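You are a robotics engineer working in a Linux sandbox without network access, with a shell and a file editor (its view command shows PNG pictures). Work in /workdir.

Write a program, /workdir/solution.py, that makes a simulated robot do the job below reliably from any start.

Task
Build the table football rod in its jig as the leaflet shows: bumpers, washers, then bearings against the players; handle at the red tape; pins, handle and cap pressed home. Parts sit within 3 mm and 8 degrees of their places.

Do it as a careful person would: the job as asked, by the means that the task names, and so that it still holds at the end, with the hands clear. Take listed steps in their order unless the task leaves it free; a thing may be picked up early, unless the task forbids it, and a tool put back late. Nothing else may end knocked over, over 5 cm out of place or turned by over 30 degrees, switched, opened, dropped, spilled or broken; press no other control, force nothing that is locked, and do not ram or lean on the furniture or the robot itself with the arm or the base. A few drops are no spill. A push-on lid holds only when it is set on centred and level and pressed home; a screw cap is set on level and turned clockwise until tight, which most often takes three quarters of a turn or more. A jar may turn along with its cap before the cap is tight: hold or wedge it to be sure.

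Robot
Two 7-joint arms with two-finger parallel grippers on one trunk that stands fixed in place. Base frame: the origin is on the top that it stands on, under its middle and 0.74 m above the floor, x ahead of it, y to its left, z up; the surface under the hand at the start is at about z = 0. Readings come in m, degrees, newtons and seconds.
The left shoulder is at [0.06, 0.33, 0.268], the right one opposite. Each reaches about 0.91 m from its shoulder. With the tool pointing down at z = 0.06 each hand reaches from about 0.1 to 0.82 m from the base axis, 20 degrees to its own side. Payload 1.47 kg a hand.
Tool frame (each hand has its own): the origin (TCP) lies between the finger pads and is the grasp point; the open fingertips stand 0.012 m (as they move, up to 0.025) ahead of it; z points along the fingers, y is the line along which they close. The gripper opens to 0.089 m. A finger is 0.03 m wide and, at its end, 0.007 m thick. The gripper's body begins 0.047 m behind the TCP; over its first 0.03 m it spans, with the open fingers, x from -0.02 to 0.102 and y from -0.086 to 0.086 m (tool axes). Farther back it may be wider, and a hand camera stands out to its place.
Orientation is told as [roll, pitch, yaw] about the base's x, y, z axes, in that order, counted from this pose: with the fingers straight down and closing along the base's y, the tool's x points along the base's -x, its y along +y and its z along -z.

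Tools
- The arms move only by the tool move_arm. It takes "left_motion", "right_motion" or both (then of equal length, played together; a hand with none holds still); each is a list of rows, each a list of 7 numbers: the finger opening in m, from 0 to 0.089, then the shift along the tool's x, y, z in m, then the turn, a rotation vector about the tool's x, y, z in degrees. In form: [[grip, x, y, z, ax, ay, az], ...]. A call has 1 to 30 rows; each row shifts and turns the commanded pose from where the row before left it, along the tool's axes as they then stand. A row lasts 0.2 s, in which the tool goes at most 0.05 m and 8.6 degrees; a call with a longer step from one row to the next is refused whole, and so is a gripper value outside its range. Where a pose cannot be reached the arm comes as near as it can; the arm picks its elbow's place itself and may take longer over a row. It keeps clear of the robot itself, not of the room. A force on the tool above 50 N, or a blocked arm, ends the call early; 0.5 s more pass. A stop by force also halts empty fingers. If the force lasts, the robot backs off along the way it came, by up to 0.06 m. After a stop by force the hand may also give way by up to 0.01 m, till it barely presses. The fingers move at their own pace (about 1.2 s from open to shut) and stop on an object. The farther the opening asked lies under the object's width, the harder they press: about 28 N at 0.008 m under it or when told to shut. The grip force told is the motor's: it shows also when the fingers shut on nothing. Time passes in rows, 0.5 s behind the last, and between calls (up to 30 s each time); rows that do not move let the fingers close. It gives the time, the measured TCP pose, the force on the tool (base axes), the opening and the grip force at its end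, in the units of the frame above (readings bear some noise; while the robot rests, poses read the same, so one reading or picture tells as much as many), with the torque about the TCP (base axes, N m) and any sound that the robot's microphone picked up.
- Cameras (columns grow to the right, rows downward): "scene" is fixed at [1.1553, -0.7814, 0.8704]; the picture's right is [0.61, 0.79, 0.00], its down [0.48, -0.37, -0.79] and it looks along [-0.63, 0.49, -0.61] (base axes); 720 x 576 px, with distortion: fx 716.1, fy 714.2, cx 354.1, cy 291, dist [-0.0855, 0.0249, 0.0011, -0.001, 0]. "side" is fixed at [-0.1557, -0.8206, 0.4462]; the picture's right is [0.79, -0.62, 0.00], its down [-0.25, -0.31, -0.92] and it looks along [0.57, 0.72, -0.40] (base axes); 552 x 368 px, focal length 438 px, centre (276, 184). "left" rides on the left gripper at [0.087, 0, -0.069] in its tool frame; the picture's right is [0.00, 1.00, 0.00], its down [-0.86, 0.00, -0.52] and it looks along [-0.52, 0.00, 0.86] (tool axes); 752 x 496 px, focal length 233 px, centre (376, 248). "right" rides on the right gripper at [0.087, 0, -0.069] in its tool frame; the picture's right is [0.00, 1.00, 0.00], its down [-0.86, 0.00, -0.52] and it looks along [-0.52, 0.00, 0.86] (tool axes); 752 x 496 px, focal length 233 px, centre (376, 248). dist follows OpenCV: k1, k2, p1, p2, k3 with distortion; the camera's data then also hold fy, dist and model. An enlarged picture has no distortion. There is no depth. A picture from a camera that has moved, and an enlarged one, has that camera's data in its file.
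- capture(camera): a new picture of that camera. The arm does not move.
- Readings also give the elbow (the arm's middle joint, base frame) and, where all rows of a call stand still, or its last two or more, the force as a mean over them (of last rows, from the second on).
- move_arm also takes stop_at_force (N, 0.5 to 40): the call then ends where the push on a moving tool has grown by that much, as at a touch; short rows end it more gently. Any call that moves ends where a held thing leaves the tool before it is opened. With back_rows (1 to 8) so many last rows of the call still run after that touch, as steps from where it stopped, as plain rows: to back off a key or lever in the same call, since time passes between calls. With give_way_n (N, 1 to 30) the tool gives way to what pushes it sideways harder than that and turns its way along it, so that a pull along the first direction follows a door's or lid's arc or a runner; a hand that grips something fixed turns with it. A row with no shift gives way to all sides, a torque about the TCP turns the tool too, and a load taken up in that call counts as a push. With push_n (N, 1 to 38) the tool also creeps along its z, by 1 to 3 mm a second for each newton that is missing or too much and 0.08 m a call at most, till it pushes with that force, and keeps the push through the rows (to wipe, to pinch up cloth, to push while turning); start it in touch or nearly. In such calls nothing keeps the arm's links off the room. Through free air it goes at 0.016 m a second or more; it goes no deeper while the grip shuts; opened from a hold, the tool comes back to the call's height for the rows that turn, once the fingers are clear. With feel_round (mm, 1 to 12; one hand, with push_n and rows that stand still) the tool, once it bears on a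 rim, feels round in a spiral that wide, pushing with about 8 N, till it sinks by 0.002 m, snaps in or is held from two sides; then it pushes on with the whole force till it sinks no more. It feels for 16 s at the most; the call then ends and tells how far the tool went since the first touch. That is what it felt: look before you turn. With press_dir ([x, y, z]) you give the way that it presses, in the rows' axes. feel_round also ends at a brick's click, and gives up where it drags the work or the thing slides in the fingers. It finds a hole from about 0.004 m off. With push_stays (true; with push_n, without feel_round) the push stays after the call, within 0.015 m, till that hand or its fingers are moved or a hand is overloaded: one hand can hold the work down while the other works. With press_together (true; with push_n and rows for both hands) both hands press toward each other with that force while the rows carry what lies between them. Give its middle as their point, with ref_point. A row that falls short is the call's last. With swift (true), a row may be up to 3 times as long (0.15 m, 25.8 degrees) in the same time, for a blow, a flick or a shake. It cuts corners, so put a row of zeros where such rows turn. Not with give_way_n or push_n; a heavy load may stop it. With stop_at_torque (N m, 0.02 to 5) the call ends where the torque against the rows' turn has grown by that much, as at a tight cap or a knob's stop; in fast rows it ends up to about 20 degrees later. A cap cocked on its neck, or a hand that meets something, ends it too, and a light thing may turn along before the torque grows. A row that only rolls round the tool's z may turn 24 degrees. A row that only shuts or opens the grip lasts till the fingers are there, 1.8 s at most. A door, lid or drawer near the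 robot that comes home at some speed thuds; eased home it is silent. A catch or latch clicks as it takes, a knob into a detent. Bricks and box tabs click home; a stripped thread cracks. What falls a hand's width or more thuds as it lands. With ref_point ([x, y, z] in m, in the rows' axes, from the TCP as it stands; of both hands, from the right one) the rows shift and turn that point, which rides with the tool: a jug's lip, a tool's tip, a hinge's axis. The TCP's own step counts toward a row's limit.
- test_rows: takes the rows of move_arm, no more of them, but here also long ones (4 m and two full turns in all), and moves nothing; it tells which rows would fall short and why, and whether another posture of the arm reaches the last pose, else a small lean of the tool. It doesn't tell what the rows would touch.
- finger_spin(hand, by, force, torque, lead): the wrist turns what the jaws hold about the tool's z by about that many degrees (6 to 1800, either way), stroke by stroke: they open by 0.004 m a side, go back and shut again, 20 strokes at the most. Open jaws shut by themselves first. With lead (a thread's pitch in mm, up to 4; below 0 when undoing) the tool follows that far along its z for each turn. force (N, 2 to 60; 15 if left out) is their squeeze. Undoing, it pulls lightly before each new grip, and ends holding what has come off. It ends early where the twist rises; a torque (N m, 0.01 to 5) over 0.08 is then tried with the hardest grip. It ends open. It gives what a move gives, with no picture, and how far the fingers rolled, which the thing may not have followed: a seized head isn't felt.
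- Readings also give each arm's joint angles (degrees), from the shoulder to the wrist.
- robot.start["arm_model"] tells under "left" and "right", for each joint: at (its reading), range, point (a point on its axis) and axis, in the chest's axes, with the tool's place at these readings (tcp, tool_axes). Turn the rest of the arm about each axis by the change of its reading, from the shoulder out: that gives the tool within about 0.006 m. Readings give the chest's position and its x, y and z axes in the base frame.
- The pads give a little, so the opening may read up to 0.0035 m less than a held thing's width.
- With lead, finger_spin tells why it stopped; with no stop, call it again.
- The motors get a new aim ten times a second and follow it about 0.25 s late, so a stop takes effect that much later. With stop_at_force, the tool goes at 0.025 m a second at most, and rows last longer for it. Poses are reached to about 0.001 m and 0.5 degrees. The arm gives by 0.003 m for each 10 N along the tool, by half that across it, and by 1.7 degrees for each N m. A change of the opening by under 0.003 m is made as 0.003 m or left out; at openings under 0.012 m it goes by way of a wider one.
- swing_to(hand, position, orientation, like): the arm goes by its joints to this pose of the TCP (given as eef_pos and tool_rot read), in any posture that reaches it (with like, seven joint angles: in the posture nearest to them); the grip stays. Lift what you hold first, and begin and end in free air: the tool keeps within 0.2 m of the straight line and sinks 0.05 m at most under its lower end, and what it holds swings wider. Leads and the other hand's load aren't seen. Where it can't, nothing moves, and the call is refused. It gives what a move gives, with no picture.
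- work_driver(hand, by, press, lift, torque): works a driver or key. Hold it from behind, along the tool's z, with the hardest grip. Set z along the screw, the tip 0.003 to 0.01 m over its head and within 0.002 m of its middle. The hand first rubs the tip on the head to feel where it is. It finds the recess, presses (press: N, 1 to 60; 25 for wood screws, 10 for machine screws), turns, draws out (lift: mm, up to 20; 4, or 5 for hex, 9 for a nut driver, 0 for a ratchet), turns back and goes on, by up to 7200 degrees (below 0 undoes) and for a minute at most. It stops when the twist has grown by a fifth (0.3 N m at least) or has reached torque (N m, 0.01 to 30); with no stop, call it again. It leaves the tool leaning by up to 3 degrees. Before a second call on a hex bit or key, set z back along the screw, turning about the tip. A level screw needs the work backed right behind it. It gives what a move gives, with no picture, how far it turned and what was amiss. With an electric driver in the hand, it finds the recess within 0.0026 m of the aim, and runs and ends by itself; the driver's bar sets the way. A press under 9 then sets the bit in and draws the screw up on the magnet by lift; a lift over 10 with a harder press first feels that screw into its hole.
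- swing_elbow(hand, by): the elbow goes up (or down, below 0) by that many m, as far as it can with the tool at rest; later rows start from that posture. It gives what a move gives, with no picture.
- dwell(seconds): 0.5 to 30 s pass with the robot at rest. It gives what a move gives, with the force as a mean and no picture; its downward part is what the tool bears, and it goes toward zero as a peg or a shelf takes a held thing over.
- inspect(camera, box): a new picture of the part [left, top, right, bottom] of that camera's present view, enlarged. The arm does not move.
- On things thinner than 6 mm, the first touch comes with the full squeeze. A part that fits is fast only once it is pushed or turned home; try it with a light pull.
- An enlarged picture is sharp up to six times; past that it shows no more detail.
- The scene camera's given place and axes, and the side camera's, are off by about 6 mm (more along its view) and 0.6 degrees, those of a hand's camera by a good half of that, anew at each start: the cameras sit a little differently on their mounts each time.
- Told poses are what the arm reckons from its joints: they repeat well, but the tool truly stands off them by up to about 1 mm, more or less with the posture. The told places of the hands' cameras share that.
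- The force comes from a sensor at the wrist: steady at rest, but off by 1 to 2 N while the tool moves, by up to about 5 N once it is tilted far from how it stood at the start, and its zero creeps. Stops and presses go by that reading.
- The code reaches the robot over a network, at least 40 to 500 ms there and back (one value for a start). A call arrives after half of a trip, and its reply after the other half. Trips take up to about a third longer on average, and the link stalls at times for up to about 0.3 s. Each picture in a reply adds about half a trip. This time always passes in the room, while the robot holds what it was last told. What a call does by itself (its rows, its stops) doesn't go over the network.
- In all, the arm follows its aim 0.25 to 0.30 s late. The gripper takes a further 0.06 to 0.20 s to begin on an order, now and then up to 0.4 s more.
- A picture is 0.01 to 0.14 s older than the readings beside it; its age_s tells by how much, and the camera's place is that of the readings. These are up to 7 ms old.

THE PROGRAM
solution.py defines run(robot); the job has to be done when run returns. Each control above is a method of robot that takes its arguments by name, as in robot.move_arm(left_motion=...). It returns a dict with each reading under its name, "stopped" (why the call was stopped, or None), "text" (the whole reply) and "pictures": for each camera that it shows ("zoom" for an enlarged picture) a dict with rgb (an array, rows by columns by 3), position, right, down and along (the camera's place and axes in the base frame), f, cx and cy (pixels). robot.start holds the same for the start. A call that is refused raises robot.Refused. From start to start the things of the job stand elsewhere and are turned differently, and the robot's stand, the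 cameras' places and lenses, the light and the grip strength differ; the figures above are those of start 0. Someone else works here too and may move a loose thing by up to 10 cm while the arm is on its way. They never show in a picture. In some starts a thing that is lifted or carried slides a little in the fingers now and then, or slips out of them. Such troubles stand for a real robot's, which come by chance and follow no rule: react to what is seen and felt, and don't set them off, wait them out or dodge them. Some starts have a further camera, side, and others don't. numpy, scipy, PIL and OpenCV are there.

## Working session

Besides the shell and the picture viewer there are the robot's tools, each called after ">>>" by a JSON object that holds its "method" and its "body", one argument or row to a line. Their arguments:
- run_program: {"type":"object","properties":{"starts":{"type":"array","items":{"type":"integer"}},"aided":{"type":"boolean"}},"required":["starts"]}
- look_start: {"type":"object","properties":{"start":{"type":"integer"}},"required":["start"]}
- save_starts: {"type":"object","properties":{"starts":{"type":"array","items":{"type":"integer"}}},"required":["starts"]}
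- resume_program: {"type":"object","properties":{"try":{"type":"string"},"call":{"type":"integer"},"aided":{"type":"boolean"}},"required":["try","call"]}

Start 0 reads:
time: 0.0
left_eef_pos: [0.3837, 0.0795, 0.3043]
left_tool_rot: [0.0, 0.0, 0.0]
left_contact_force: [0.0, 0.0, 0.0]
left_ft_torque: [0.0, 0.0, 0.0]
left_grip_width: 0.0888
left_grasp_force: 0.1
left_joint angles: [46.8, -13.7, -8.1, 118.6, -2.0, 75.0, -140.5]
left_elbow: [0.0529, 0.3491, 0.5649]
right_eef_pos: [0.4288, -0.2875, 0.2705]
right_tool_rot: [0.0, 0.0, -0.1]
right_contact_force: [0.0, 0.0, 0.0]
right_ft_torque: [0.0, 0.0, 0.0]
right_grip_width: 0.0888
right_grasp_force: 0.1
right_joint angles: [67.8, -34.5, -49.4, 128.9, -26.3, 76.7, -149.5]
right_elbow: [0.045, -0.4729, 0.529]
chest position: [0.0002, 0.0002, 0.2681]
chest axes: [[1.0, -0.0002, 0.0], [0.0002, 1.0, 0.0], [0.0, 0.0, 1.0]]
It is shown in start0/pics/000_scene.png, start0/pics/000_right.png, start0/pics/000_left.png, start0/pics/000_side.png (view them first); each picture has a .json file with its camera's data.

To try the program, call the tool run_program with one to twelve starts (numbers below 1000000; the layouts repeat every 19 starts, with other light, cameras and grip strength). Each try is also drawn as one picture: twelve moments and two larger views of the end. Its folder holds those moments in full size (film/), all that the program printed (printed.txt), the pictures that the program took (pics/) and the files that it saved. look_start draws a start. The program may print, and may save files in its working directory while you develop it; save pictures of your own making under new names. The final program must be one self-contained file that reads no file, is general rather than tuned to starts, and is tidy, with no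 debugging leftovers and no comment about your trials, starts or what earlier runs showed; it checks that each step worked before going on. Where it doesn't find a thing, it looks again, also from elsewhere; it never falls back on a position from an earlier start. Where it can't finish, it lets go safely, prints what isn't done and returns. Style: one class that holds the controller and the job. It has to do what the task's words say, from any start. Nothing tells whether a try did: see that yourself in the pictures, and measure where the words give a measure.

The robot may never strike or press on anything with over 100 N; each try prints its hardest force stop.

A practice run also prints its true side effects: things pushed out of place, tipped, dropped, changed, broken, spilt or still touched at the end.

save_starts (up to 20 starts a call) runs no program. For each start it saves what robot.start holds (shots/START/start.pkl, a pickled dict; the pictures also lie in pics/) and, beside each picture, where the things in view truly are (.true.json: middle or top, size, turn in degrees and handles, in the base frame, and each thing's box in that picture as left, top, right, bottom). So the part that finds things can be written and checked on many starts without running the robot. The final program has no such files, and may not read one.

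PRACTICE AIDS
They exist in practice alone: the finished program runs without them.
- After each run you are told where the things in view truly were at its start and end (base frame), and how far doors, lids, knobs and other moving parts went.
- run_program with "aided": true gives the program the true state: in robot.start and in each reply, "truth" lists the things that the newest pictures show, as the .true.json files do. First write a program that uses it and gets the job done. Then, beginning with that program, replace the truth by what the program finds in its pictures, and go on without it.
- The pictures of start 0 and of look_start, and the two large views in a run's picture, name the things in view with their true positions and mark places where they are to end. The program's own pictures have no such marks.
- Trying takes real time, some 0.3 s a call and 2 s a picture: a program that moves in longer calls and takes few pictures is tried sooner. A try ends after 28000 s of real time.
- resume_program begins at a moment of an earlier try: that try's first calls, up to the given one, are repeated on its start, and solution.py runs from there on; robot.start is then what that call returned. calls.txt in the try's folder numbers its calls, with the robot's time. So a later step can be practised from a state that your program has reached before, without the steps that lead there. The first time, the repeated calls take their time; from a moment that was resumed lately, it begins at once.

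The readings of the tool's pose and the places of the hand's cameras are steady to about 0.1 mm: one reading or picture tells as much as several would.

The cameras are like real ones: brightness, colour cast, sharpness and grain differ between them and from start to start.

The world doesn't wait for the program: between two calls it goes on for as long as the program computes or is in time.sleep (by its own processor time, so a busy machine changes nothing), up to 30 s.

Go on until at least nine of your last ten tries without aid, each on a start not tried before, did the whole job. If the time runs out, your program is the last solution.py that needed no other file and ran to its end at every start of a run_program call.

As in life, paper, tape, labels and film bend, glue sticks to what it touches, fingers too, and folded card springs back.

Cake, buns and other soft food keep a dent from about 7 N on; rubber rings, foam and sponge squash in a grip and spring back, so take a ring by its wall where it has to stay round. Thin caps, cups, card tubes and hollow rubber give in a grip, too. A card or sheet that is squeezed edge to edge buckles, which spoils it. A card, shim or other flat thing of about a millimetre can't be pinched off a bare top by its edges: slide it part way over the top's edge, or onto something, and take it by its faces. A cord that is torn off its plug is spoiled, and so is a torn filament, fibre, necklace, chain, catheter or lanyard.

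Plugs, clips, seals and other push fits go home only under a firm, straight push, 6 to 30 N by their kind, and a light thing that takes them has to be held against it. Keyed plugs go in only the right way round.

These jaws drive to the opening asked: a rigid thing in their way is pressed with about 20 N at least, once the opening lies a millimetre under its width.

```bash
cd /workdir; ls -laR . | head -50; cat start0/pics/*.json; nproc; free -g; python3 -c "import cv2, scipy, numpy; print(cv2.__version__, scipy.__version__, numpy.__version__)"; pip list 2>/dev/null
```

```text
.:
total 16
drwxr-xr-x  4 agent agent 4096 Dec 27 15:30 .
drwxr-xr-x 22 root  root  4096 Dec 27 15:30 ..
drwxr-xr-x  2 agent agent 4096 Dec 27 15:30 pics
drwxr-xr-x  3 agent agent 4096 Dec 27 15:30 start0

./pics:
total 8
drwxr-xr-x 2 agent agent 4096 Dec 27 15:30 .
drwxr-xr-x 4 agent agent 4096 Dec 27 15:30 ..

./start0:
total 12
drwxr-xr-x 3 agent agent 4096 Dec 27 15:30 .
drwxr-xr-x 4 agent agent 4096 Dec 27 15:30 ..
drwxr-xr-x 2 agent agent 4096 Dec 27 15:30 pics

./start0/pics:
total 2064
drwxr-xr-x 2 agent agent   4096 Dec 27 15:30 .
drwxr-xr-x 3 agent agent   4096 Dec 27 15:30 ..
-rw-r--r-- 1 agent agent    192 Jan  1  1970 000_left.json
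-rw-r--r-- 1 agent agent 519243 Jan  1  1970 000_left.png
-rw-r--r-- 1 agent agent    197 Jan  1  1970 000_right.json
-rw-r--r-- 1 agent agent 561358 Jan  1  1970 000_right.png
-rw-r--r-- 1 agent agent    276 Jan  1  1970 000_scene.json
-rw-r--r-- 1 agent agent 640447 Jan  1  1970 000_scene.png
-rw-r--r-- 1 agent agent    200 Jan  1  1970 000_side.json
-rw-r--r-- 1 agent agent 359091 Jan  1  1970 000_side.png
{"position": [0.2975, 0.0797, 0.3733], "right": [-0.0008, 1.0, 0.0014], "down": [0.8569, 0.0, 0.5155], "along": [0.5155, 0.0016, -0.8569], "f": 232.7, "cx": 376.0, "cy": 248.0, "age_s": 0.042}{"position": [0.3421, -0.2868, 0.3398], "right": [0.0014, 1.0, 0.0005], "down": [0.8569, -0.0015, 0.5155], "along": [0.5155, -0.0003, -0.8569], "f": 232.7, "cx": 376.0, "cy": 248.0, "age_s": 0.043}{"position": [1.1553, -0.7814, 0.8704], "right": [0.6127, 0.7904, 0.0], "down": [0.4819, -0.3735, -0.7926], "along": [-0.6265, 0.4856, -0.6097], "f": 716.1, "cx": 354.1, "cy": 291.0, "fy": 714.2, "dist": [-0.0855, 0.0249, 0.0011, -0.001, 0], "model": "radial", "age_s": 0.092}{"position": [-0.1557, -0.8206, 0.4462], "right": [0.7865, -0.6176, 0.0], "down": [-0.2455, -0.3126, -0.9176], "along": [0.5667, 0.7217, -0.3975], "f": 438.1, "cx": 276.0, "cy": 184.0, "age_s": 0.086}2
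               total        used        free      shared  buff/cache   available
Mem:               3           0           3           0           0           3
Swap:              0           0           0
4.12.0 1.16.1 2.3.5
```

View /workdir/start0/pics/000_scene.png

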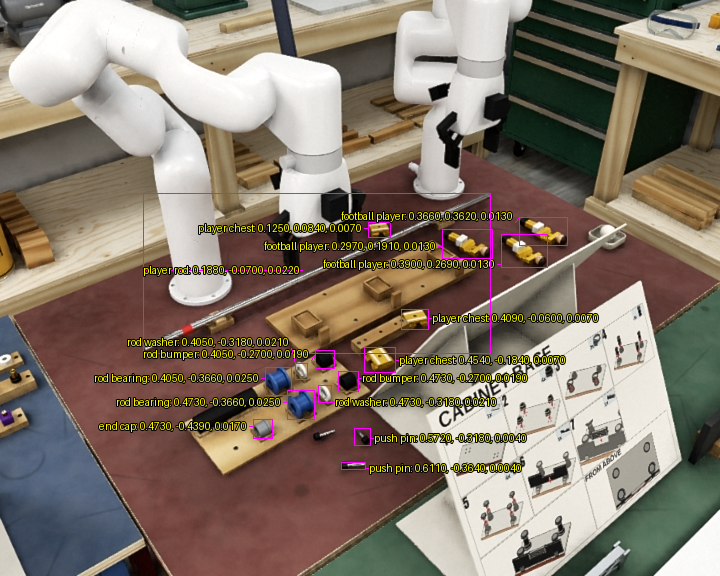

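View /workdir/start0/pics/000_right.png

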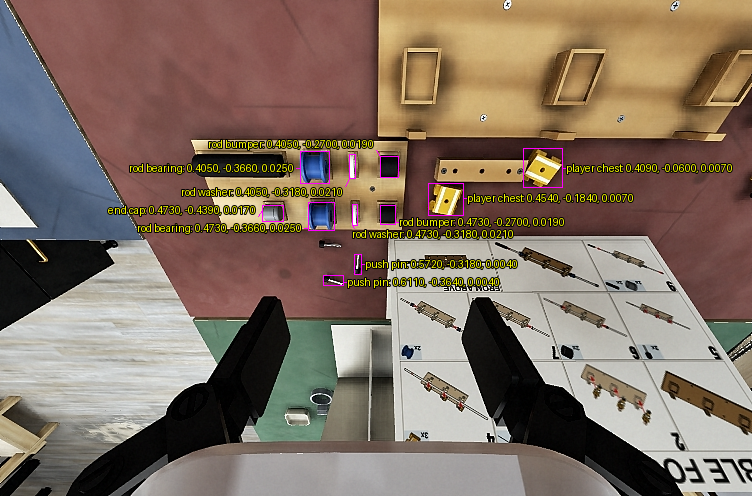

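View /workdir/start0/pics/000_left.png

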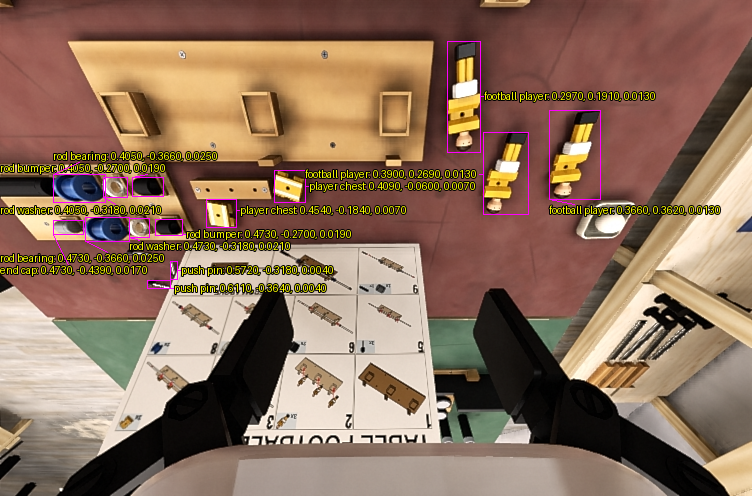

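View /workdir/start0/pics/000_side.png

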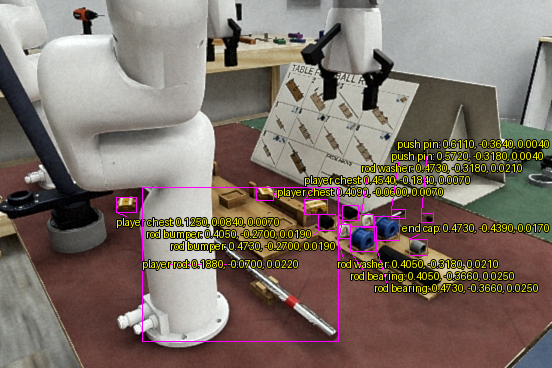

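>>> {"method": "save_starts", "body": {
  "starts": [0,1,2,3,4,5,6,7,8,9,10,11,12,13,14,15,16,17,18]
}}

```text
shots/0: start.pkl, pics/000_scene.true.json, pics/000_right.true.json, pics/000_left.true.json, pics/000_side.true.json
shots/1: start.pkl, pics/000_scene.true.json, pics/000_right.true.json, pics/000_left.true.json, pics/000_side.true.json
shots/2: start.pkl, pics/000_scene.true.json, pics/000_right.true.json, pics/000_left.true.json, pics/000_side.true.json
shots/3: start.pkl, pics/000_scene.true.json, pics/000_right.true.json, pics/000_left.true.json, pics/000_side.true.json
shots/4: start.pkl, pics/000_scene.true.json, pics/000_right.true.json, pics/000_left.true.json, pics/000_side.true.json
shots/5: start.pkl, pics/000_scene.true.json, pics/000_right.true.json, pics/000_left.true.json, pics/000_side.true.json
shots/6: start.pkl, pics/000_scene.true.json, pics/000_right.true.json, pics/000_left.true.json, pics/000_side.true.json
shots/7: start.pkl, pics/000_scene.true.json, pics/000_right.true.json, pics/000_left.true.json, pics/000_side.true.json
shots/8: start.pkl, pics/000_scene.true.json, pics/000_right.true.json, pics/000_left.true.json, pics/000_side.true.json
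shots/9: start.pkl, pics/000_scene.true.json, pics/000_right.true.json, pics/000_left.true.json, pics/000_side.true.json
shots/10: start.pkl, pics/000_scene.true.json, pics/000_right.true.json, pics/000_left.true.json, pics/000_side.true.json
shots/11: start.pkl, pics/000_scene.true.json, pics/000_right.true.json, pics/000_left.true.json, pics/000_side.true.json
shots/12: start.pkl, pics/000_scene.true.json, pics/000_right.true.json, pics/000_left.true.json, pics/000_side.true.json
shots/13: start.pkl, pics/000_scene.true.json, pics/000_right.true.json, pics/000_left.true.json, pics/000_side.true.json
shots/14: start.pkl, pics/000_scene.true.json, pics/000_right.true.json, pics/000_left.true.json, pics/000_side.true.json
shots/15: start.pkl, pics/000_scene.true.json, pics/000_right.true.json, pics/000_left.true.json, pics/000_side.true.json
shots/16: start.pkl, pics/000_scene.true.json, pics/000_right.true.json, pics/000_left.true.json, pics/000_side.true.json
shots/17: start.pkl, pics/000_scene.true.json, pics/000_right.true.json, pics/000_left.true.json, pics/000_side.true.json
shots/18: start.pkl, pics/000_scene.true.json, pics/000_right.true.json, pics/000_left.true.json, pics/000_side.true.json
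```

>>> {"method": "look_start", "body": {
  "start": 1
}}

```text
time: 0.0
left_eef_pos: [0.4507, 0.104, 0.2619]
left_tool_rot: [0.0, 0.0, 0.0]
left_contact_force: [0.0, 0.0, 0.0]
left_ft_torque: [0.0, 0.0, 0.0]
left_grip_width: 0.0888
left_grasp_force: 0.0
left_joint angles: [27.2, -4.6, 2.8, 116.5, 0.2, 68.1, -150.2]
left_elbow: [0.0841, 0.3149, 0.564]
right_eef_pos: [0.3407, -0.192, 0.3572]
right_tool_rot: [0.0, 0.1, 0.0]
right_contact_force: [0.0, 0.0, 0.0]
right_ft_torque: [0.0, 0.0, 0.0]
right_grip_width: 0.0888
right_grasp_force: 0.1
right_joint angles: [62.9, -36.2, -25.0, 124.1, -14.4, 89.5, -137.6]
right_elbow: [0.018, -0.4599, 0.5331]
chest position: [0.0001, -0.0, 0.2679]
chest axes: [[1.0, -0.0002, 0.0], [0.0002, 1.0, 0.0], [0.0, 0.0, 1.0]]
pictures: runs/002_start1/pics/000_scene.png, runs/002_start1/pics/000_right.png, runs/002_start1/pics/000_left.png, runs/002_start1/pics/000_side.png
```

```bash
cd /workdir; python3 - <<'E'
import pickle, json
s=pickle.load(open('shots/0/start.pkl','rb'))
for k,v in s.items():
    if k=='pictures':
        for c,p in v.items(): print(c,{a:(b if a!='rgb' else b.shape) for a,b in p.items()})
    else: print(k,v)
E
cat shots/0/pics/000_scene.true.json; echo;  cat shots/0/pics/000_right.true.json; ls shots/0/pics
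```

```text
stopped None
text time: 0.0
left_eef_pos: [0.3837, 0.0795, 0.3043]
left_tool_rot: [0.0, 0.0, 0.0]
left_contact_force: [0.0, 0.0, 0.0]
left_ft_torque: [0.0, 0.0, 0.0]
left_grip_width: 0.0888
left_grasp_force: 0.1
left_joint angles: [46.8, -13.7, -8.1, 118.6, -2.0, 75.0, -140.5]
left_elbow: [0.0529, 0.3491, 0.5649]
right_eef_pos: [0.4288, -0.2875, 0.2705]
right_tool_rot: [0.0, 0.0, -0.1]
right_contact_force: [0.0, 0.0, 0.0]
right_ft_torque: [0.0, 0.0, 0.0]
right_grip_width: 0.0888
right_grasp_force: 0.1
right_joint angles: [67.8, -34.5, -49.4, 128.9, -26.3, 76.7, -149.5]
right_elbow: [0.045, -0.4729, 0.529]
chest position: [0.0002, 0.0002, 0.2681]
chest axes: [[1.0, -0.0002, 0.0], [0.0002, 1.0, 0.0], [0.0, 0.0, 1.0]]
time 0.0
left_eef_pos [0.3837, 0.0795, 0.3043]
left_tool_rot [0.0, 0.0, 0.0]
left_contact_force [0.0, 0.0, 0.0]
left_ft_torque [0.0, 0.0, 0.0]
left_grip_width 0.0888
left_grasp_force 0.1
left_joint angles [46.8, -13.7, -8.1, 118.6, -2.0, 75.0, -140.5]
left_elbow [0.0529, 0.3491, 0.5649]
right_eef_pos [0.4288, -0.2875, 0.2705]
right_tool_rot [0.0, 0.0, -0.1]
right_contact_force [0.0, 0.0, 0.0]
right_ft_torque [0.0, 0.0, 0.0]
right_grip_width 0.0888
right_grasp_force 0.1
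right_joint angles [67.8, -34.5, -49.4, 128.9, -26.3, 76.7, -149.5]
right_elbow [0.045, -0.4729, 0.529]
chest position [0.0002, 0.0002, 0.2681]
chest axes [[1.0, -0.0002, 0.0], [0.0002, 1.0, 0.0], [0.0, 0.0, 1.0]]
scene {'position': array([ 1.1553, -0.7814,  0.8704]), 'right': array([0.6127, 0.7904, 0.    ]), 'down': array([ 0.4819, -0.3735, -0.7926]), 'along': array([-0.6265,  0.4856, -0.6097]), 'f': 716.1, 'cx': 354.1, 'cy': 291.0, 'fy': 714.2, 'dist': array([-0.0855,  0.0249,  0.0011, -0.001 ,  0.    ]), 'model': 'radial', 'age_s': 0.092, 'rgb': (576, 720, 3)}
right {'position': array([ 0.3421, -0.2868,  0.3398]), 'right': array([1.4e-03, 1.0e+00, 5.0e-04]), 'down': array([ 0.8569, -0.0015,  0.5155]), 'along': array([ 5.155e-01, -3.000e-04, -8.569e-01]), 'f': 232.7, 'cx': 376.0, 'cy': 248.0, 'age_s': 0.043, 'rgb': (496, 752, 3)}
left {'position': array([0.2975, 0.0797, 0.3733]), 'right': array([-8.0e-04,  1.0e+00,  1.4e-03]), 'down': array([0.8569, 0.    , 0.5155]), 'along': array([ 0.5155,  0.0016, -0.8569]), 'f': 232.7, 'cx': 376.0, 'cy': 248.0, 'age_s': 0.042, 'rgb': (496, 752, 3)}
side {'position': array([-0.1557, -0.8206,  0.4462]), 'right': array([ 0.7865, -0.6176,  0.    ]), 'down': array([-0.2455, -0.3126, -0.9176]), 'along': array([ 0.5667,  0.7217, -0.3975]), 'f': 438.1, 'cx': 276.0, 'cy': 184.0, 'age_s': 0.086, 'rgb': (368, 552, 3)}
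arm_model {'left': {'at': [46.81, -13.67, -8.08, 118.57, -1.97, 75.0, -140.5], 'range': [[-175.0, 175.0], [-116.0, 118.0], [-175.0, 175.0], [-3.0, 181.0], [-175.0, 175.0], [-95.0, 178.0], [-175.0, 175.0]], 'point': [[0.06, 0.33, 0.0], [0.06, 0.33, 0.0], [0.0126, 0.3805, 0.2847], [0.0525, 0.3487, 0.297], [0.3251, 0.1277, 0.2831], [0.3251, 0.1277, 0.2831], [0.3838, 0.0795, 0.186]], 'axis': [[0.0, 0.0, -1.0], [0.7291, 0.6845, 0.0], [0.1618, -0.1723, -0.9717], [0.6284, 0.7772, -0.0332], [-0.7456, 0.6139, 0.2592], [0.6356, 0.772, 0.0], [0.0003, -0.0003, 1.0]], 'slides': [False, False, False, False, False, False, False], 'tcp': [0.3837, 0.0795, 0.0362], 'tool_axes': [[-1.0, -0.0006, 0.0003], [-0.0006, 1.0, 0.0003], [-0.0003, 0.0003, -1.0]]}, 'right': {'at': [67.8, -34.51, -49.43, 128.9, -26.28, 76.7, -149.53], 'range': [[-175.0, 175.0], [-116.0, 118.0], [-175.0, 175.0], [-3.0, 181.0], [-175.0, 175.0], [-95.0, 178.0], [-175.0, 175.0]], 'point': [[0.06, -0.33, 0.0], [0.06, -0.33, 0.0], [-0.0027, -0.4837, 0.2415], [0.0448, -0.4727, 0.2608], [0.3635, -0.3256, 0.2494], [0.3635, -0.3256, 0.2494], [0.429, -0.2873, 0.1524]], 'axis': [[0.0, 0.0, 1.0], [-0.9258, 0.3779, 0.0], [-0.2141, -0.5246, 0.824], [-0.3656, 0.8253, 0.4304], [0.8394, 0.4921, -0.2307], [-0.5058, 0.8626, -0.0004], [-0.0004, -0.0007, -1.0]], 'slides': [False, False, False, False, False, False, False], 'tcp': [0.4289, -0.2874, 0.0026], 'tool_axes': [[-1.0, 0.0014, 0.0004], [0.0014, 1.0, -0.0007], [-0.0004, -0.0007, -1.0]]}}
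{"time_s": 0.0, "things": [{"name": "football player", "centre": [0.297, 0.191, 0.013], "size": [0.04, 0.118, 0.026], "yaw": -80.0, "tilt": 0, "foot_top_z": [0.0, 0.026], "box": [442, 229, 492, 258]}, {"name": "player chest", "centre": [0.409, -0.06, 0.007], "size": [0.04, 0.04, 0.014], "yaw": 160.0, "tilt": 0, "foot_top_z": [0.0, 0.014], "box": [401, 309, 428, 329]}, {"name": "football player", "centre": [0.39, 0.269, 0.013], "size": [0.04, 0.118, 0.026], "yaw": -92.0, "tilt": 0, "foot_top_z": [0.0, 0.026], "box": [501, 234, 547, 267]}, {"name": "player chest", "centre": [0.125, 0.084, 0.007], "size": [0.04, 0.04, 0.014], "yaw": 155.0, "tilt": 0, "foot_top_z": [0.0, 0.014], "box": [368, 222, 390, 237]}, {"name": "football player", "centre": [0.366, 0.362, 0.013], "size": [0.04, 0.118, 0.026], "yaw": -84.0, "tilt": 0, "foot_top_z": [0.0, 0.026], "box": [519, 217, 567, 245]}, {"name": "player chest", "centre": [0.454, -0.184, 0.007], "size": [0.04, 0.04, 0.014], "yaw": 79.0, "tilt": 0, "foot_top_z": [0.0, 0.014], "box": [364, 347, 395, 372]}, {"name": "player rod", "centre": [0.188, -0.07, 0.022], "size": [0.015, 0.015, 0.88], "yaw": 90.0, "tilt": 90, "foot_top_z": [0.014, 0.029], "box": [143, 193, 490, 353]}, {"name": "rod bumper", "centre": [0.405, -0.27, 0.019], "size": [0.026, 0.026, 0.022], "yaw": 90.0, "tilt": 90, "foot_top_z": [0.006, 0.032], "box": [315, 350, 334, 368]}, {"name": "rod bumper", "centre": [0.473, -0.27, 0.019], "size": [0.026, 0.026, 0.022], "yaw": 90.0, "tilt": 90, "foot_top_z": [0.006, 0.032], "box": [338, 371, 358, 391]}, {"name": "rod washer", "centre": [0.405, -0.318, 0.021], "size": [0.029, 0.029, 0.005], "yaw": 90.0, "tilt": 90, "foot_top_z": [0.006, 0.035], "box": [295, 363, 307, 379]}, {"name": "rod washer", "centre": [0.473, -0.318, 0.021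], "size": [0.029, 0.029, 0.005], "yaw": 90.0, "tilt": 90, "foot_top_z": [0.006, 0.035], "box": [318, 385, 331, 402]}, {"name": "rod bearing", "centre": [0.405, -0.366, 0.025], "size": [0.039, 0.039, 0.028], "yaw": -126.0, "tilt": 90, "foot_top_z": [0.006, 0.045], "box": [265, 367, 291, 395]}, {"name": "rod bearing", "centre": [0.473, -0.366, 0.025], "size": [0.039, 0.039, 0.028], "yaw": -126.0, "tilt": 90, "foot_top_z": [0.006, 0.045], "box": [287, 390, 314, 419]}, {"name": "end cap", "centre": [0.473, -0.439, 0.017], "size": [0.022, 0.022, 0.022], "yaw": -90.0, "tilt": 90, "foot_top_z": [0.006, 0.028], "box": [253, 419, 272, 438]}, {"name": "push pin", "centre": [0.572, -0.318, 0.004], "size": [0.012, 0.012, 0.037], "yaw": 173.0, "tilt": 82, "foot_top_z": [-0.004, 0.013], "box": [354, 428, 370, 445]}, {"name": "push pin", "centre": [0.611, -0.364, 0.004], "size": [0.012, 0.012, 0.037], "yaw": 61.0, "tilt": 82, "foot_top_z": [-0.004, 0.013], "box": [341, 462, 365, 469]}]}
{"time_s": 0.0, "things": [{"name": "football player", "centre": [0.297, 0.191, 0.013], "size": [0.04, 0.118, 0.026], "yaw": -80.0, "tilt": 0, "foot_top_z": [0.0, 0.026]}, {"name": "player chest", "centre": [0.409, -0.06, 0.007], "size": [0.04, 0.04, 0.014], "yaw": 160.0, "tilt": 0, "foot_top_z": [0.0, 0.014], "box": [523, 148, 562, 187]}, {"name": "football player", "centre": [0.39, 0.269, 0.013], "size": [0.04, 0.118, 0.026], "yaw": -92.0, "tilt": 0, "foot_top_z": [0.0, 0.026]}, {"name": "player chest", "centre": [0.125, 0.084, 0.007], "size": [0.04, 0.04, 0.014], "yaw": 155.0, "tilt": 0, "foot_top_z": [0.0, 0.014]}, {"name": "football player", "centre": [0.366, 0.362, 0.013], "size": [0.04, 0.118, 0.026], "yaw": -84.0, "tilt": 0, "foot_top_z": [0.0, 0.026]}, {"name": "player chest", "centre": [0.454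, -0.184, 0.007], "size": [0.04, 0.04, 0.014], "yaw": 79.0, "tilt": 0, "foot_top_z": [0.0, 0.014], "box": [428, 183, 463, 215]}, {"name": "player rod", "centre": [0.188, -0.07, 0.022], "size": [0.015, 0.015, 0.88], "yaw": 90.0, "tilt": 90, "foot_top_z": [0.014, 0.029]}, {"name": "rod bumper", "centre": [0.405, -0.27, 0.019], "size": [0.026, 0.026, 0.022], "yaw": 90.0, "tilt": 90, "foot_top_z": [0.006, 0.032], "box": [380, 156, 398, 177]}, {"name": "rod bumper", "centre": [0.473, -0.27, 0.019], "size": [0.026, 0.026, 0.022], "yaw": 90.0, "tilt": 90, "foot_top_z": [0.006, 0.032], "box": [380, 205, 395, 224]}, {"name": "rod washer", "centre": [0.405, -0.318, 0.021], "size": [0.029, 0.029, 0.005], "yaw": 90.0, "tilt": 90, "foot_top_z": [0.006, 0.035], "box": [349, 154, 355, 178]}, {"name": "rod washer", "centre": [0.473, -0.318, 0.021], "size": [0.029, 0.029, 0.005], "yaw": 90.0, "tilt": 90, "foot_top_z": [0.006, 0.035], "box": [352, 204, 357, 225]}, {"name": "rod bearing", "centre": [0.405, -0.366, 0.025], "size": [0.039, 0.039, 0.028], "yaw": -126.0, "tilt": 90, "foot_top_z": [0.006, 0.045], "box": [300, 151, 329, 183]}, {"name": "rod bearing", "centre": [0.473, -0.366, 0.025], "size": [0.039, 0.039, 0.028], "yaw": -126.0, "tilt": 90, "foot_top_z": [0.006, 0.045], "box": [308, 202, 334, 230]}, {"name": "end cap", "centre": [0.473, -0.439, 0.017], "size": [0.022, 0.022, 0.022], "yaw": -90.0, "tilt": 90, "foot_top_z": [0.006, 0.028], "box": [262, 205, 283, 221]}, {"name": "push pin", "centre": [0.572, -0.318, 0.004], "size": [0.012, 0.012, 0.037], "yaw": 173.0, "tilt": 82, "foot_top_z": [-0.004, 0.013], "box": [354, 254, 361, 274]}, {"name": "push pin", "centre": [0.611, -0.364, 0.004], "size": [0.012, 0.012, 0.037], "yaw": 61.0, "tilt": 82, "foot_top_z": [-0.004, 0.013], "box":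 [323, 275, 343, 285]}]}000_left.json
000_left.png
000_left.true.json
000_right.json
000_right.png
000_right.true.json
000_scene.json
000_scene.png
000_scene.true.json
000_side.json
000_side.png
000_side.true.json
```

View /workdir/runs/002_start1/pics/000_scene.png

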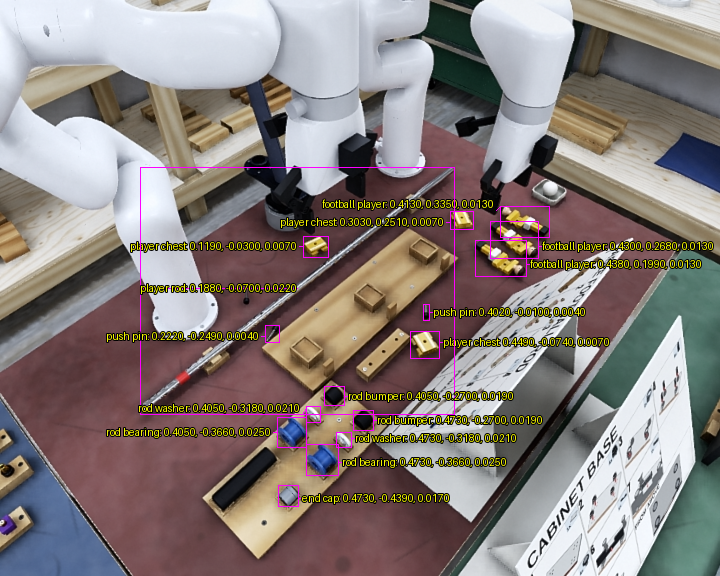

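```bash
cd /workdir; python3 - <<'E'
import pickle, json, numpy as np
from PIL import Image
for i in range(19):
    s=pickle.load(open(f'shots/{i}/start.pkl','rb'))
    T={}
    for c in s['pictures']:
        for t in json.load(open(f'shots/{i}/pics/000_{c}.true.json'))['things']:
            T[(t['name'],tuple(t['centre']))]=t
    print('---',i,list(s['pictures']), s['left_eef_pos'], s['right_eef_pos'], s['chest position'], s['pictures']['scene']['position'])
    d={}
    for (n,c),t in T.items(): d.setdefault(n,[]).append((c[0],c[1],c[2],t['yaw'],t['tilt']))
    for n in ['football player','player chest','push pin','player rod','end cap']: print('  ',n,d.get(n))
    print('  others',[ (n,d[n]) for n in d if n not in ['football player','player chest','push pin','player rod','end cap','rod bumper','rod washer','rod bearing']])
ims=[]
for i in range(19):
    s=pickle.load(open(f'shots/{i}/start.pkl','rb'))
    ims.append(Image.fromarray(s['pictures']['scene']['rgb']))
for k in range(2):
    M=Image.new('RGB',(600*3,480*3))
    for j,im in enumerate(ims[k*9:k*9+9]): M.paste(im.resize((600,480)),(600*(j%3),480*(j//3)))
    M.save(f'pics/m{k}.png')
E
```

```text
--- 0 ['scene', 'right', 'left', 'side'] [0.3837, 0.0795, 0.3043] [0.4288, -0.2875, 0.2705] [0.0002, 0.0002, 0.2681] [ 1.1553 -0.7814  0.8704]
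   football player [(0.297, 0.191, 0.013, -80.0, 0), (0.39, 0.269, 0.013, -92.0, 0), (0.366, 0.362, 0.013, -84.0, 0)]
   player chest [(0.409, -0.06, 0.007, 160.0, 0), (0.125, 0.084, 0.007, 155.0, 0), (0.454, -0.184, 0.007, 79.0, 0)]
   push pin [(0.572, -0.318, 0.004, 173.0, 82), (0.611, -0.364, 0.004, 61.0, 82)]
   player rod [(0.188, -0.07, 0.022, 90.0, 90)]
   end cap [(0.473, -0.439, 0.017, -90.0, 90)]
  others []
--- 1 ['scene', 'right', 'left', 'side'] [0.4507, 0.104, 0.2619] [0.3407, -0.192, 0.3572] [0.0001, -0.0, 0.2679] [ 0.7389 -0.5742  0.8354]
   football player [(0.438, 0.199, 0.013, -93.0, 0), (0.43, 0.268, 0.013, -97.0, 0), (0.413, 0.335, 0.013, 90.0, 0)]
   player chest [(0.303, 0.251, 0.007, 52.0, 0), (0.119, -0.03, 0.007, -13.0, 0), (0.449, -0.074, 0.007, -114.0, 0)]
   push pin [(0.402, -0.01, 0.004, 129.0, 82), (0.222, -0.249, 0.004, -77.0, 82)]
   player rod [(0.188, -0.07, 0.022, 90.0, 90)]
   end cap [(0.473, -0.439, 0.017, -90.0, 90)]
  others []
--- 2 ['scene', 'right', 'left', 'side'] [0.4339, 0.1617, 0.2617] [0.4209, -0.1931, 0.3011] [-0.0001, 0.0001, 0.2679] [ 1.218  -0.7239  0.9679]
   football player [(0.381, 0.153, 0.013, -87.0, 0), (0.367, 0.235, 0.013, -96.0, 0), (0.528, 0.382, 0.013, 160.0, 0)]
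   player chest [(0.592, 0.162, 0.007, -164.0, 0), (0.408, -0.003, 0.007, -168.0, 0), (0.45, -0.238, 0.007, -22.0, 0)]
   push pin [(0.233, -0.396, 0.004, 176.0, 82), (0.229, -0.353, 0.004, -141.0, 82)]
   player rod [(0.188, -0.12, 0.022, 90.0, 90)]
   end cap [(0.473, -0.489, 0.017, -90.0, 90)]
  others []
--- 3 ['scene', 'right', 'left', 'side'] [0.3713, 0.124, 0.3109] [0.3591, -0.1544, 0.3599] [-0.0002, 0.0, 0.268] [ 0.9077 -0.4816  0.7687]
   football player [(0.475, 0.2, 0.013, -107.0, 0), (0.375, 0.283, 0.013, -82.0, 0), (0.361, 0.359, 0.013, 95.0, 0)]
   player chest [(0.405, 0.127, 0.007, -94.0, 0), (0.461, -0.121, 0.007, -74.0, 0), (0.424, 0.04, 0.007, 1.0, 0)]
   push pin [(0.106, 0.036, 0.004, 129.0, 82), (0.484, -0.232, 0.004, -34.0, 82)]
   player rod [(0.188, -0.07, 0.022, 90.0, 90)]
   end cap [(0.473, -0.439, 0.017, -90.0, 90)]
  others []
--- 4 ['scene', 'right', 'left', 'side'] [0.4003, 0.2329, 0.2823] [0.4346, -0.1578, 0.2686] [0.0, -0.0, 0.2682] [1.0238 0.2486 0.7677]
   football player [(0.363, 0.27, 0.013, -116.0, 0), (0.459, 0.374, 0.013, -70.0, 0), (0.294, 0.487, 0.013, -109.0, 0)]
   player chest [(0.447, 0.073, 0.007, -115.0, 0), (0.253, 0.273, 0.007, -142.0, 0), (0.304, -0.214, 0.007, -50.0, 0)]
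   push pin [(0.081, -0.058, 0.004, 29.0, 82), (0.323, -0.271, 0.004, 115.0, 82)]
   player rod [(0.188, 0.03, 0.022, 90.0, 90)]
   end cap [(0.473, -0.339, 0.017, -90.0, 90)]
  others []
--- 5 ['scene', 'right', 'left', 'side'] [0.3842, 0.077, 0.3353] [0.4056, -0.3472, 0.2647] [-0.0, 0.0, 0.2681] [ 0.0061 -0.8434  0.7136]
   football player [(0.421, 0.15, 0.013, -90.0, 0), (0.386, 0.216, 0.013, -84.0, 0), (0.309, 0.324, 0.013, -72.0, 0)]
   player chest [(0.587, 0.168, 0.007, 146.0, 0), (0.422, -0.002, 0.007, -139.0, 0), (0.421, -0.087, 0.007, -37.0, 0)]
   push pin [(0.316, 0.103, 0.004, -7.0, 82), (0.225, -0.299, 0.004, -79.0, 82)]
   player rod [(0.188, -0.12, 0.022, 90.0, 90)]
   end cap [(0.473, -0.489, 0.017, -90.0, 90)]
  others []
--- 6 ['scene', 'right', 'left', 'side'] [0.4587, 0.2051, 0.2813] [0.3547, -0.1661, 0.3214] [0.0, 0.0, 0.2678] [ 0.9414 -0.1858  0.8734]
   football player [(0.454, 0.263, 0.013, -86.0, 0), (0.43, 0.324, 0.013, -89.0, 0), (0.306, 0.421, 0.013, -85.0, 0)]
   player chest [(0.252, 0.312, 0.007, 95.0, 0), (0.295, 0.222, 0.007, 18.0, 0), (0.439, 0.184, 0.007, -92.0, 0)]
   push pin [(0.387, -0.101, 0.004, 69.0, 82), (0.29, -0.337, 0.004, -90.0, 82)]
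   player rod [(0.188, -0.02, 0.022, 90.0, 90)]
   end cap [(0.473, -0.389, 0.017, -90.0, 90)]
  others []
--- 7 ['scene', 'right', 'left', 'side'] [0.3786, 0.0977, 0.2987] [0.4102, -0.2146, 0.3012] [-0.0001, 0.0, 0.2678] [ 0.9479 -0.4054  0.777 ]
   football player [(0.422, 0.207, 0.013, -81.0, 0), (0.485, 0.299, 0.013, -72.0, 0), (0.266, 0.349, 0.013, -157.0, 0)]
   player chest [(0.393, 0.044, 0.007, -85.0, 0), (0.263, 0.211, 0.007, 81.0, 0), (0.32, 0.222, 0.007, 3.0, 0)]
   push pin [(0.223, -0.14, 0.004, 54.0, 82), (0.441, -0.086, 0.004, 151.0, 82)]
   player rod [(0.188, -0.07, 0.022, 90.0, 90)]
   end cap [(0.473, -0.439, 0.017, -90.0, 90)]
  others []
--- 8 ['scene', 'right', 'left', 'side'] [0.3794, 0.0979, 0.3297] [0.3878, -0.2518, 0.3519] [0.0001, -0.0001, 0.268] [ 1.1497 -0.2563  1.1536]
   football player [(0.408, 0.132, 0.013, -149.0, 0), (0.413, 0.252, 0.013, -84.0, 0), (0.382, 0.397, 0.013, 73.0, 0)]
   player chest [(0.245, 0.181, 0.007, 41.0, 0), (0.261, 0.288, 0.007, 12.0, 0), (0.397, -0.041, 0.007, -27.0, 0)]
   push pin [(0.442, -0.098, 0.004, -178.0, 82), (0.107, -0.211, 0.004, 54.0, 82)]
   player rod [(0.188, -0.07, 0.022, 90.0, 90)]
   end cap [(0.473, -0.439, 0.017, -90.0, 90)]
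  others []
--- 9 ['scene', 'right', 'left', 'side'] [0.4511, 0.1031, 0.2651] [0.3455, -0.1845, 0.3475] [-0.0001, -0.0, 0.268] [ 0.9637 -0.204   0.8432]
   football player [(0.463, 0.2, 0.013, -94.0, 0), (0.396, 0.267, 0.013, -85.0, 0), (0.371, 0.34, 0.013, -88.0, 0)]
   player chest [(0.438, 0.132, 0.007, -47.0, 0), (0.238, 0.167, 0.007, 88.0, 0), (0.433, 0.026, 0.007, 60.0, 0)]
   push pin [(0.378, -0.072, 0.004, 98.0, 82), (0.368, -0.312, 0.008, 156.0, 95)]
   player rod [(0.188, -0.07, 0.022, 90.0, 90)]
   end cap [(0.473, -0.439, 0.017, -90.0, 90)]
  others []
--- 10 ['scene', 'right', 'left', 'side'] [0.3852, 0.0729, 0.3519] [0.4055, -0.3325, 0.2655] [-0.0001, 0.0, 0.268] [ 0.8855 -0.4688  0.8554]
   football player [(0.416, 0.122, 0.013, -87.0, 0), (0.43, 0.225, 0.013, -88.0, 0), (0.332, 0.311, 0.013, -77.0, 0)]
   player chest [(0.58, 0.147, 0.007, -87.0, 0), (0.266, 0.162, 0.007, -13.0, 0), (0.425, 0.0, 0.007, 19.0, 0)]
   push pin [(0.222, -0.015, 0.004, 60.0, 82), (0.258, -0.35, 0.004, -26.0, 82)]
   player rod [(0.188, -0.12, 0.022, 90.0, 90)]
   end cap [(0.473, -0.489, 0.017, -90.0, 90)]
  others []
--- 11 ['scene', 'right', 'left', 'side'] [0.373, 0.1195, 0.351] [0.4103, -0.2133, 0.3182] [0.0001, 0.0, 0.2679] [0.8824 0.1184 0.9025]
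   football player [(0.422, 0.166, 0.014, -74.0, 1), (0.259, 0.271, 0.013, 28.0, 0), (0.443, 0.28, 0.013, -86.0, 0)]
   player chest [(0.546, 0.219, 0.007, -90.0, 0), (0.455, 0.08, 0.007, 128.0, 0), (0.456, -0.097, 0.007, -18.0, 0)]
   push pin [(0.224, -0.177, 0.004, -62.0, 82), (0.231, 0.152, 0.004, 22.0, 82)]
   player rod [(0.188, -0.07, 0.022, 90.0, 90)]
   end cap [(0.473, -0.439, 0.017, -90.0, 90)]
  others []
--- 12 ['scene', 'right', 'left', 'side'] [0.384, 0.0758, 0.3106] [0.3896, -0.2496, 0.3116] [-0.0, 0.0001, 0.268] [ 0.5358 -0.8504  0.6546]
   football player [(0.422, 0.16, 0.013, 173.0, 0), (0.418, 0.281, 0.013, -96.0, 0), (0.397, 0.374, 0.013, -117.0, 0)]
   player chest [(0.46, -0.181, 0.007, 125.0, 0), (0.285, 0.299, 0.007, 18.0, 0), (0.407, 0.006, 0.007, 131.0, 0)]
   push pin [(0.447, -0.064, 0.004, -18.0, 82), (0.575, -0.355, 0.004, 82.0, 82)]
   player rod [(0.188, -0.07, 0.022, 90.0, 90)]
   end cap [(0.473, -0.439, 0.017, -90.0, 90)]
  others []
--- 13 ['scene', 'right', 'left', 'side'] [0.5271, 0.0849, 0.3582] [0.4201, -0.3757, 0.3079] [-0.0002, 0.0001, 0.2679] [-0.0423 -0.6949  0.8078]
   football player [(0.464, 0.194, 0.013, -92.0, 0), (0.471, 0.269, 0.013, -108.0, 0), (0.384, 0.362, 0.013, -71.0, 0)]
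   player chest [(0.258, 0.294, 0.007, 4.0, 0), (0.438, 0.125, 0.007, -50.0, 0), (0.453, -0.127, 0.007, -60.0, 0)]
   push pin [(0.455, 0.041, 0.004, -41.0, 82), (0.247, -0.328, 0.004, -35.0, 82)]
   player rod [(0.188, -0.07, 0.022, 90.0, 90)]
   end cap [(0.473, -0.439, 0.017, -90.0, 90)]
  others []
--- 14 ['scene', 'right', 'left', 'side'] [0.4629, -0.013, 0.2588] [0.3514, -0.4506, 0.3505] [0.0002, -0.0001, 0.2681] [ 0.9419 -0.9483  0.98  ]
   football player [(0.408, 0.083, 0.013, -100.0, 0), (0.444, 0.195, 0.013, -71.0, 0), (0.278, 0.213, 0.013, -85.0, 0)]
   player chest [(0.27, 0.126, 0.007, -168.0, 0), (0.46, -0.299, 0.007, 8.0, 0), (0.521, 0.107, 0.007, 121.0, 0)]
   push pin [(0.229, 0.054, 0.004, -174.0, 82), (0.14, -0.44, 0.004, 93.0, 82)]
   player rod [(0.188, -0.17, 0.022, 90.0, 90)]
   end cap [(0.473, -0.539, 0.017, -90.0, 90)]
  others []
--- 15 ['scene', 'right', 'left', 'side'] [0.4285, 0.1759, 0.2776] [0.4055, -0.2225, 0.2578] [0.0, 0.0002, 0.2682] [ 0.7697 -0.6496  0.786 ]
   football player [(0.272, 0.237, 0.013, 34.0, 0), (0.412, 0.262, 0.013, 113.0, 0), (0.377, 0.362, 0.013, -95.0, 0)]
   player chest [(0.478, 0.426, 0.007, 166.0, 0), (0.399, 0.178, 0.007, -93.0, 0), (0.424, -0.038, 0.007, 162.0, 0)]
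   push pin [(0.227, 0.023, 0.004, -97.0, 82), (0.222, -0.252, 0.004, -109.0, 82)]
   player rod [(0.188, -0.07, 0.022, 90.0, 90)]
   end cap [(0.473, -0.439, 0.017, -90.0, 90)]
  others []
--- 16 ['scene', 'right', 'left', 'side'] [0.3887, 0.0436, 0.3147] [0.399, -0.2337, 0.2852] [0.0001, -0.0001, 0.2678] [ 0.7725 -0.7046  0.6919]
   football player [(0.412, 0.203, 0.013, 90.0, 0), (0.401, 0.28, 0.013, -97.0, 0), (0.406, 0.356, 0.013, -94.0, 0)]
   player chest [(0.295, 0.187, 0.007, -29.0, 0), (0.414, -0.025, 0.007, 17.0, 0), (0.528, 0.197, 0.007, -154.0, 0)]
   push pin [(0.383, -0.109, 0.004, 88.0, 82), (0.418, 0.039, 0.004, 138.0, 82)]
   player rod [(0.188, -0.07, 0.022, 90.0, 90)]
   end cap [(0.473, -0.439, 0.017, -90.0, 90)]
  others []
--- 17 ['scene', 'right', 'left', 'side'] [0.5118, 0.0708, 0.2702] [0.4086, -0.2727, 0.3247] [-0.0001, 0.0, 0.2681] [ 0.4119 -0.8595  0.6828]
   football player [(0.445, 0.199, 0.013, -75.0, 0), (0.472, 0.293, 0.013, -85.0, 0), (0.296, 0.301, 0.013, 27.0, 0)]
   player chest [(0.411, 0.031, 0.007, -120.0, 0), (0.32, 0.182, 0.007, -57.0, 0), (0.453, -0.088, 0.007, 150.0, 0)]
   push pin [(0.136, -0.152, 0.004, 20.0, 82), (0.353, -0.466, 0.004, 48.0, 82)]
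   player rod [(0.188, -0.07, 0.022, 90.0, 90)]
   end cap [(0.473, -0.439, 0.017, -90.0, 90)]
  others []
--- 18 ['scene', 'right', 'left', 'side'] [0.3892, 0.0468, 0.326] [0.3811, -0.2618, 0.356] [0.0001, -0.0, 0.268] [ 1.1543 -0.2767  1.1633]
   football player [(0.353, 0.146, 0.013, -105.0, 0), (0.368, 0.221, 0.013, -91.0, 0), (0.532, 0.272, 0.013, -115.0, 0)]
   player chest [(0.087, -0.039, 0.007, 104.0, 0), (0.426, 0.021, 0.007, 23.0, 0), (0.139, 0.066, 0.007, -88.0, 0)]
   push pin [(0.154, -0.131, 0.004, 162.0, 82), (0.25, -0.443, 0.004, 90.0, 82)]
   player rod [(0.188, -0.12, 0.022, 90.0, 90)]
   end cap [(0.473, -0.489, 0.017, -90.0, 90)]
  others []
```

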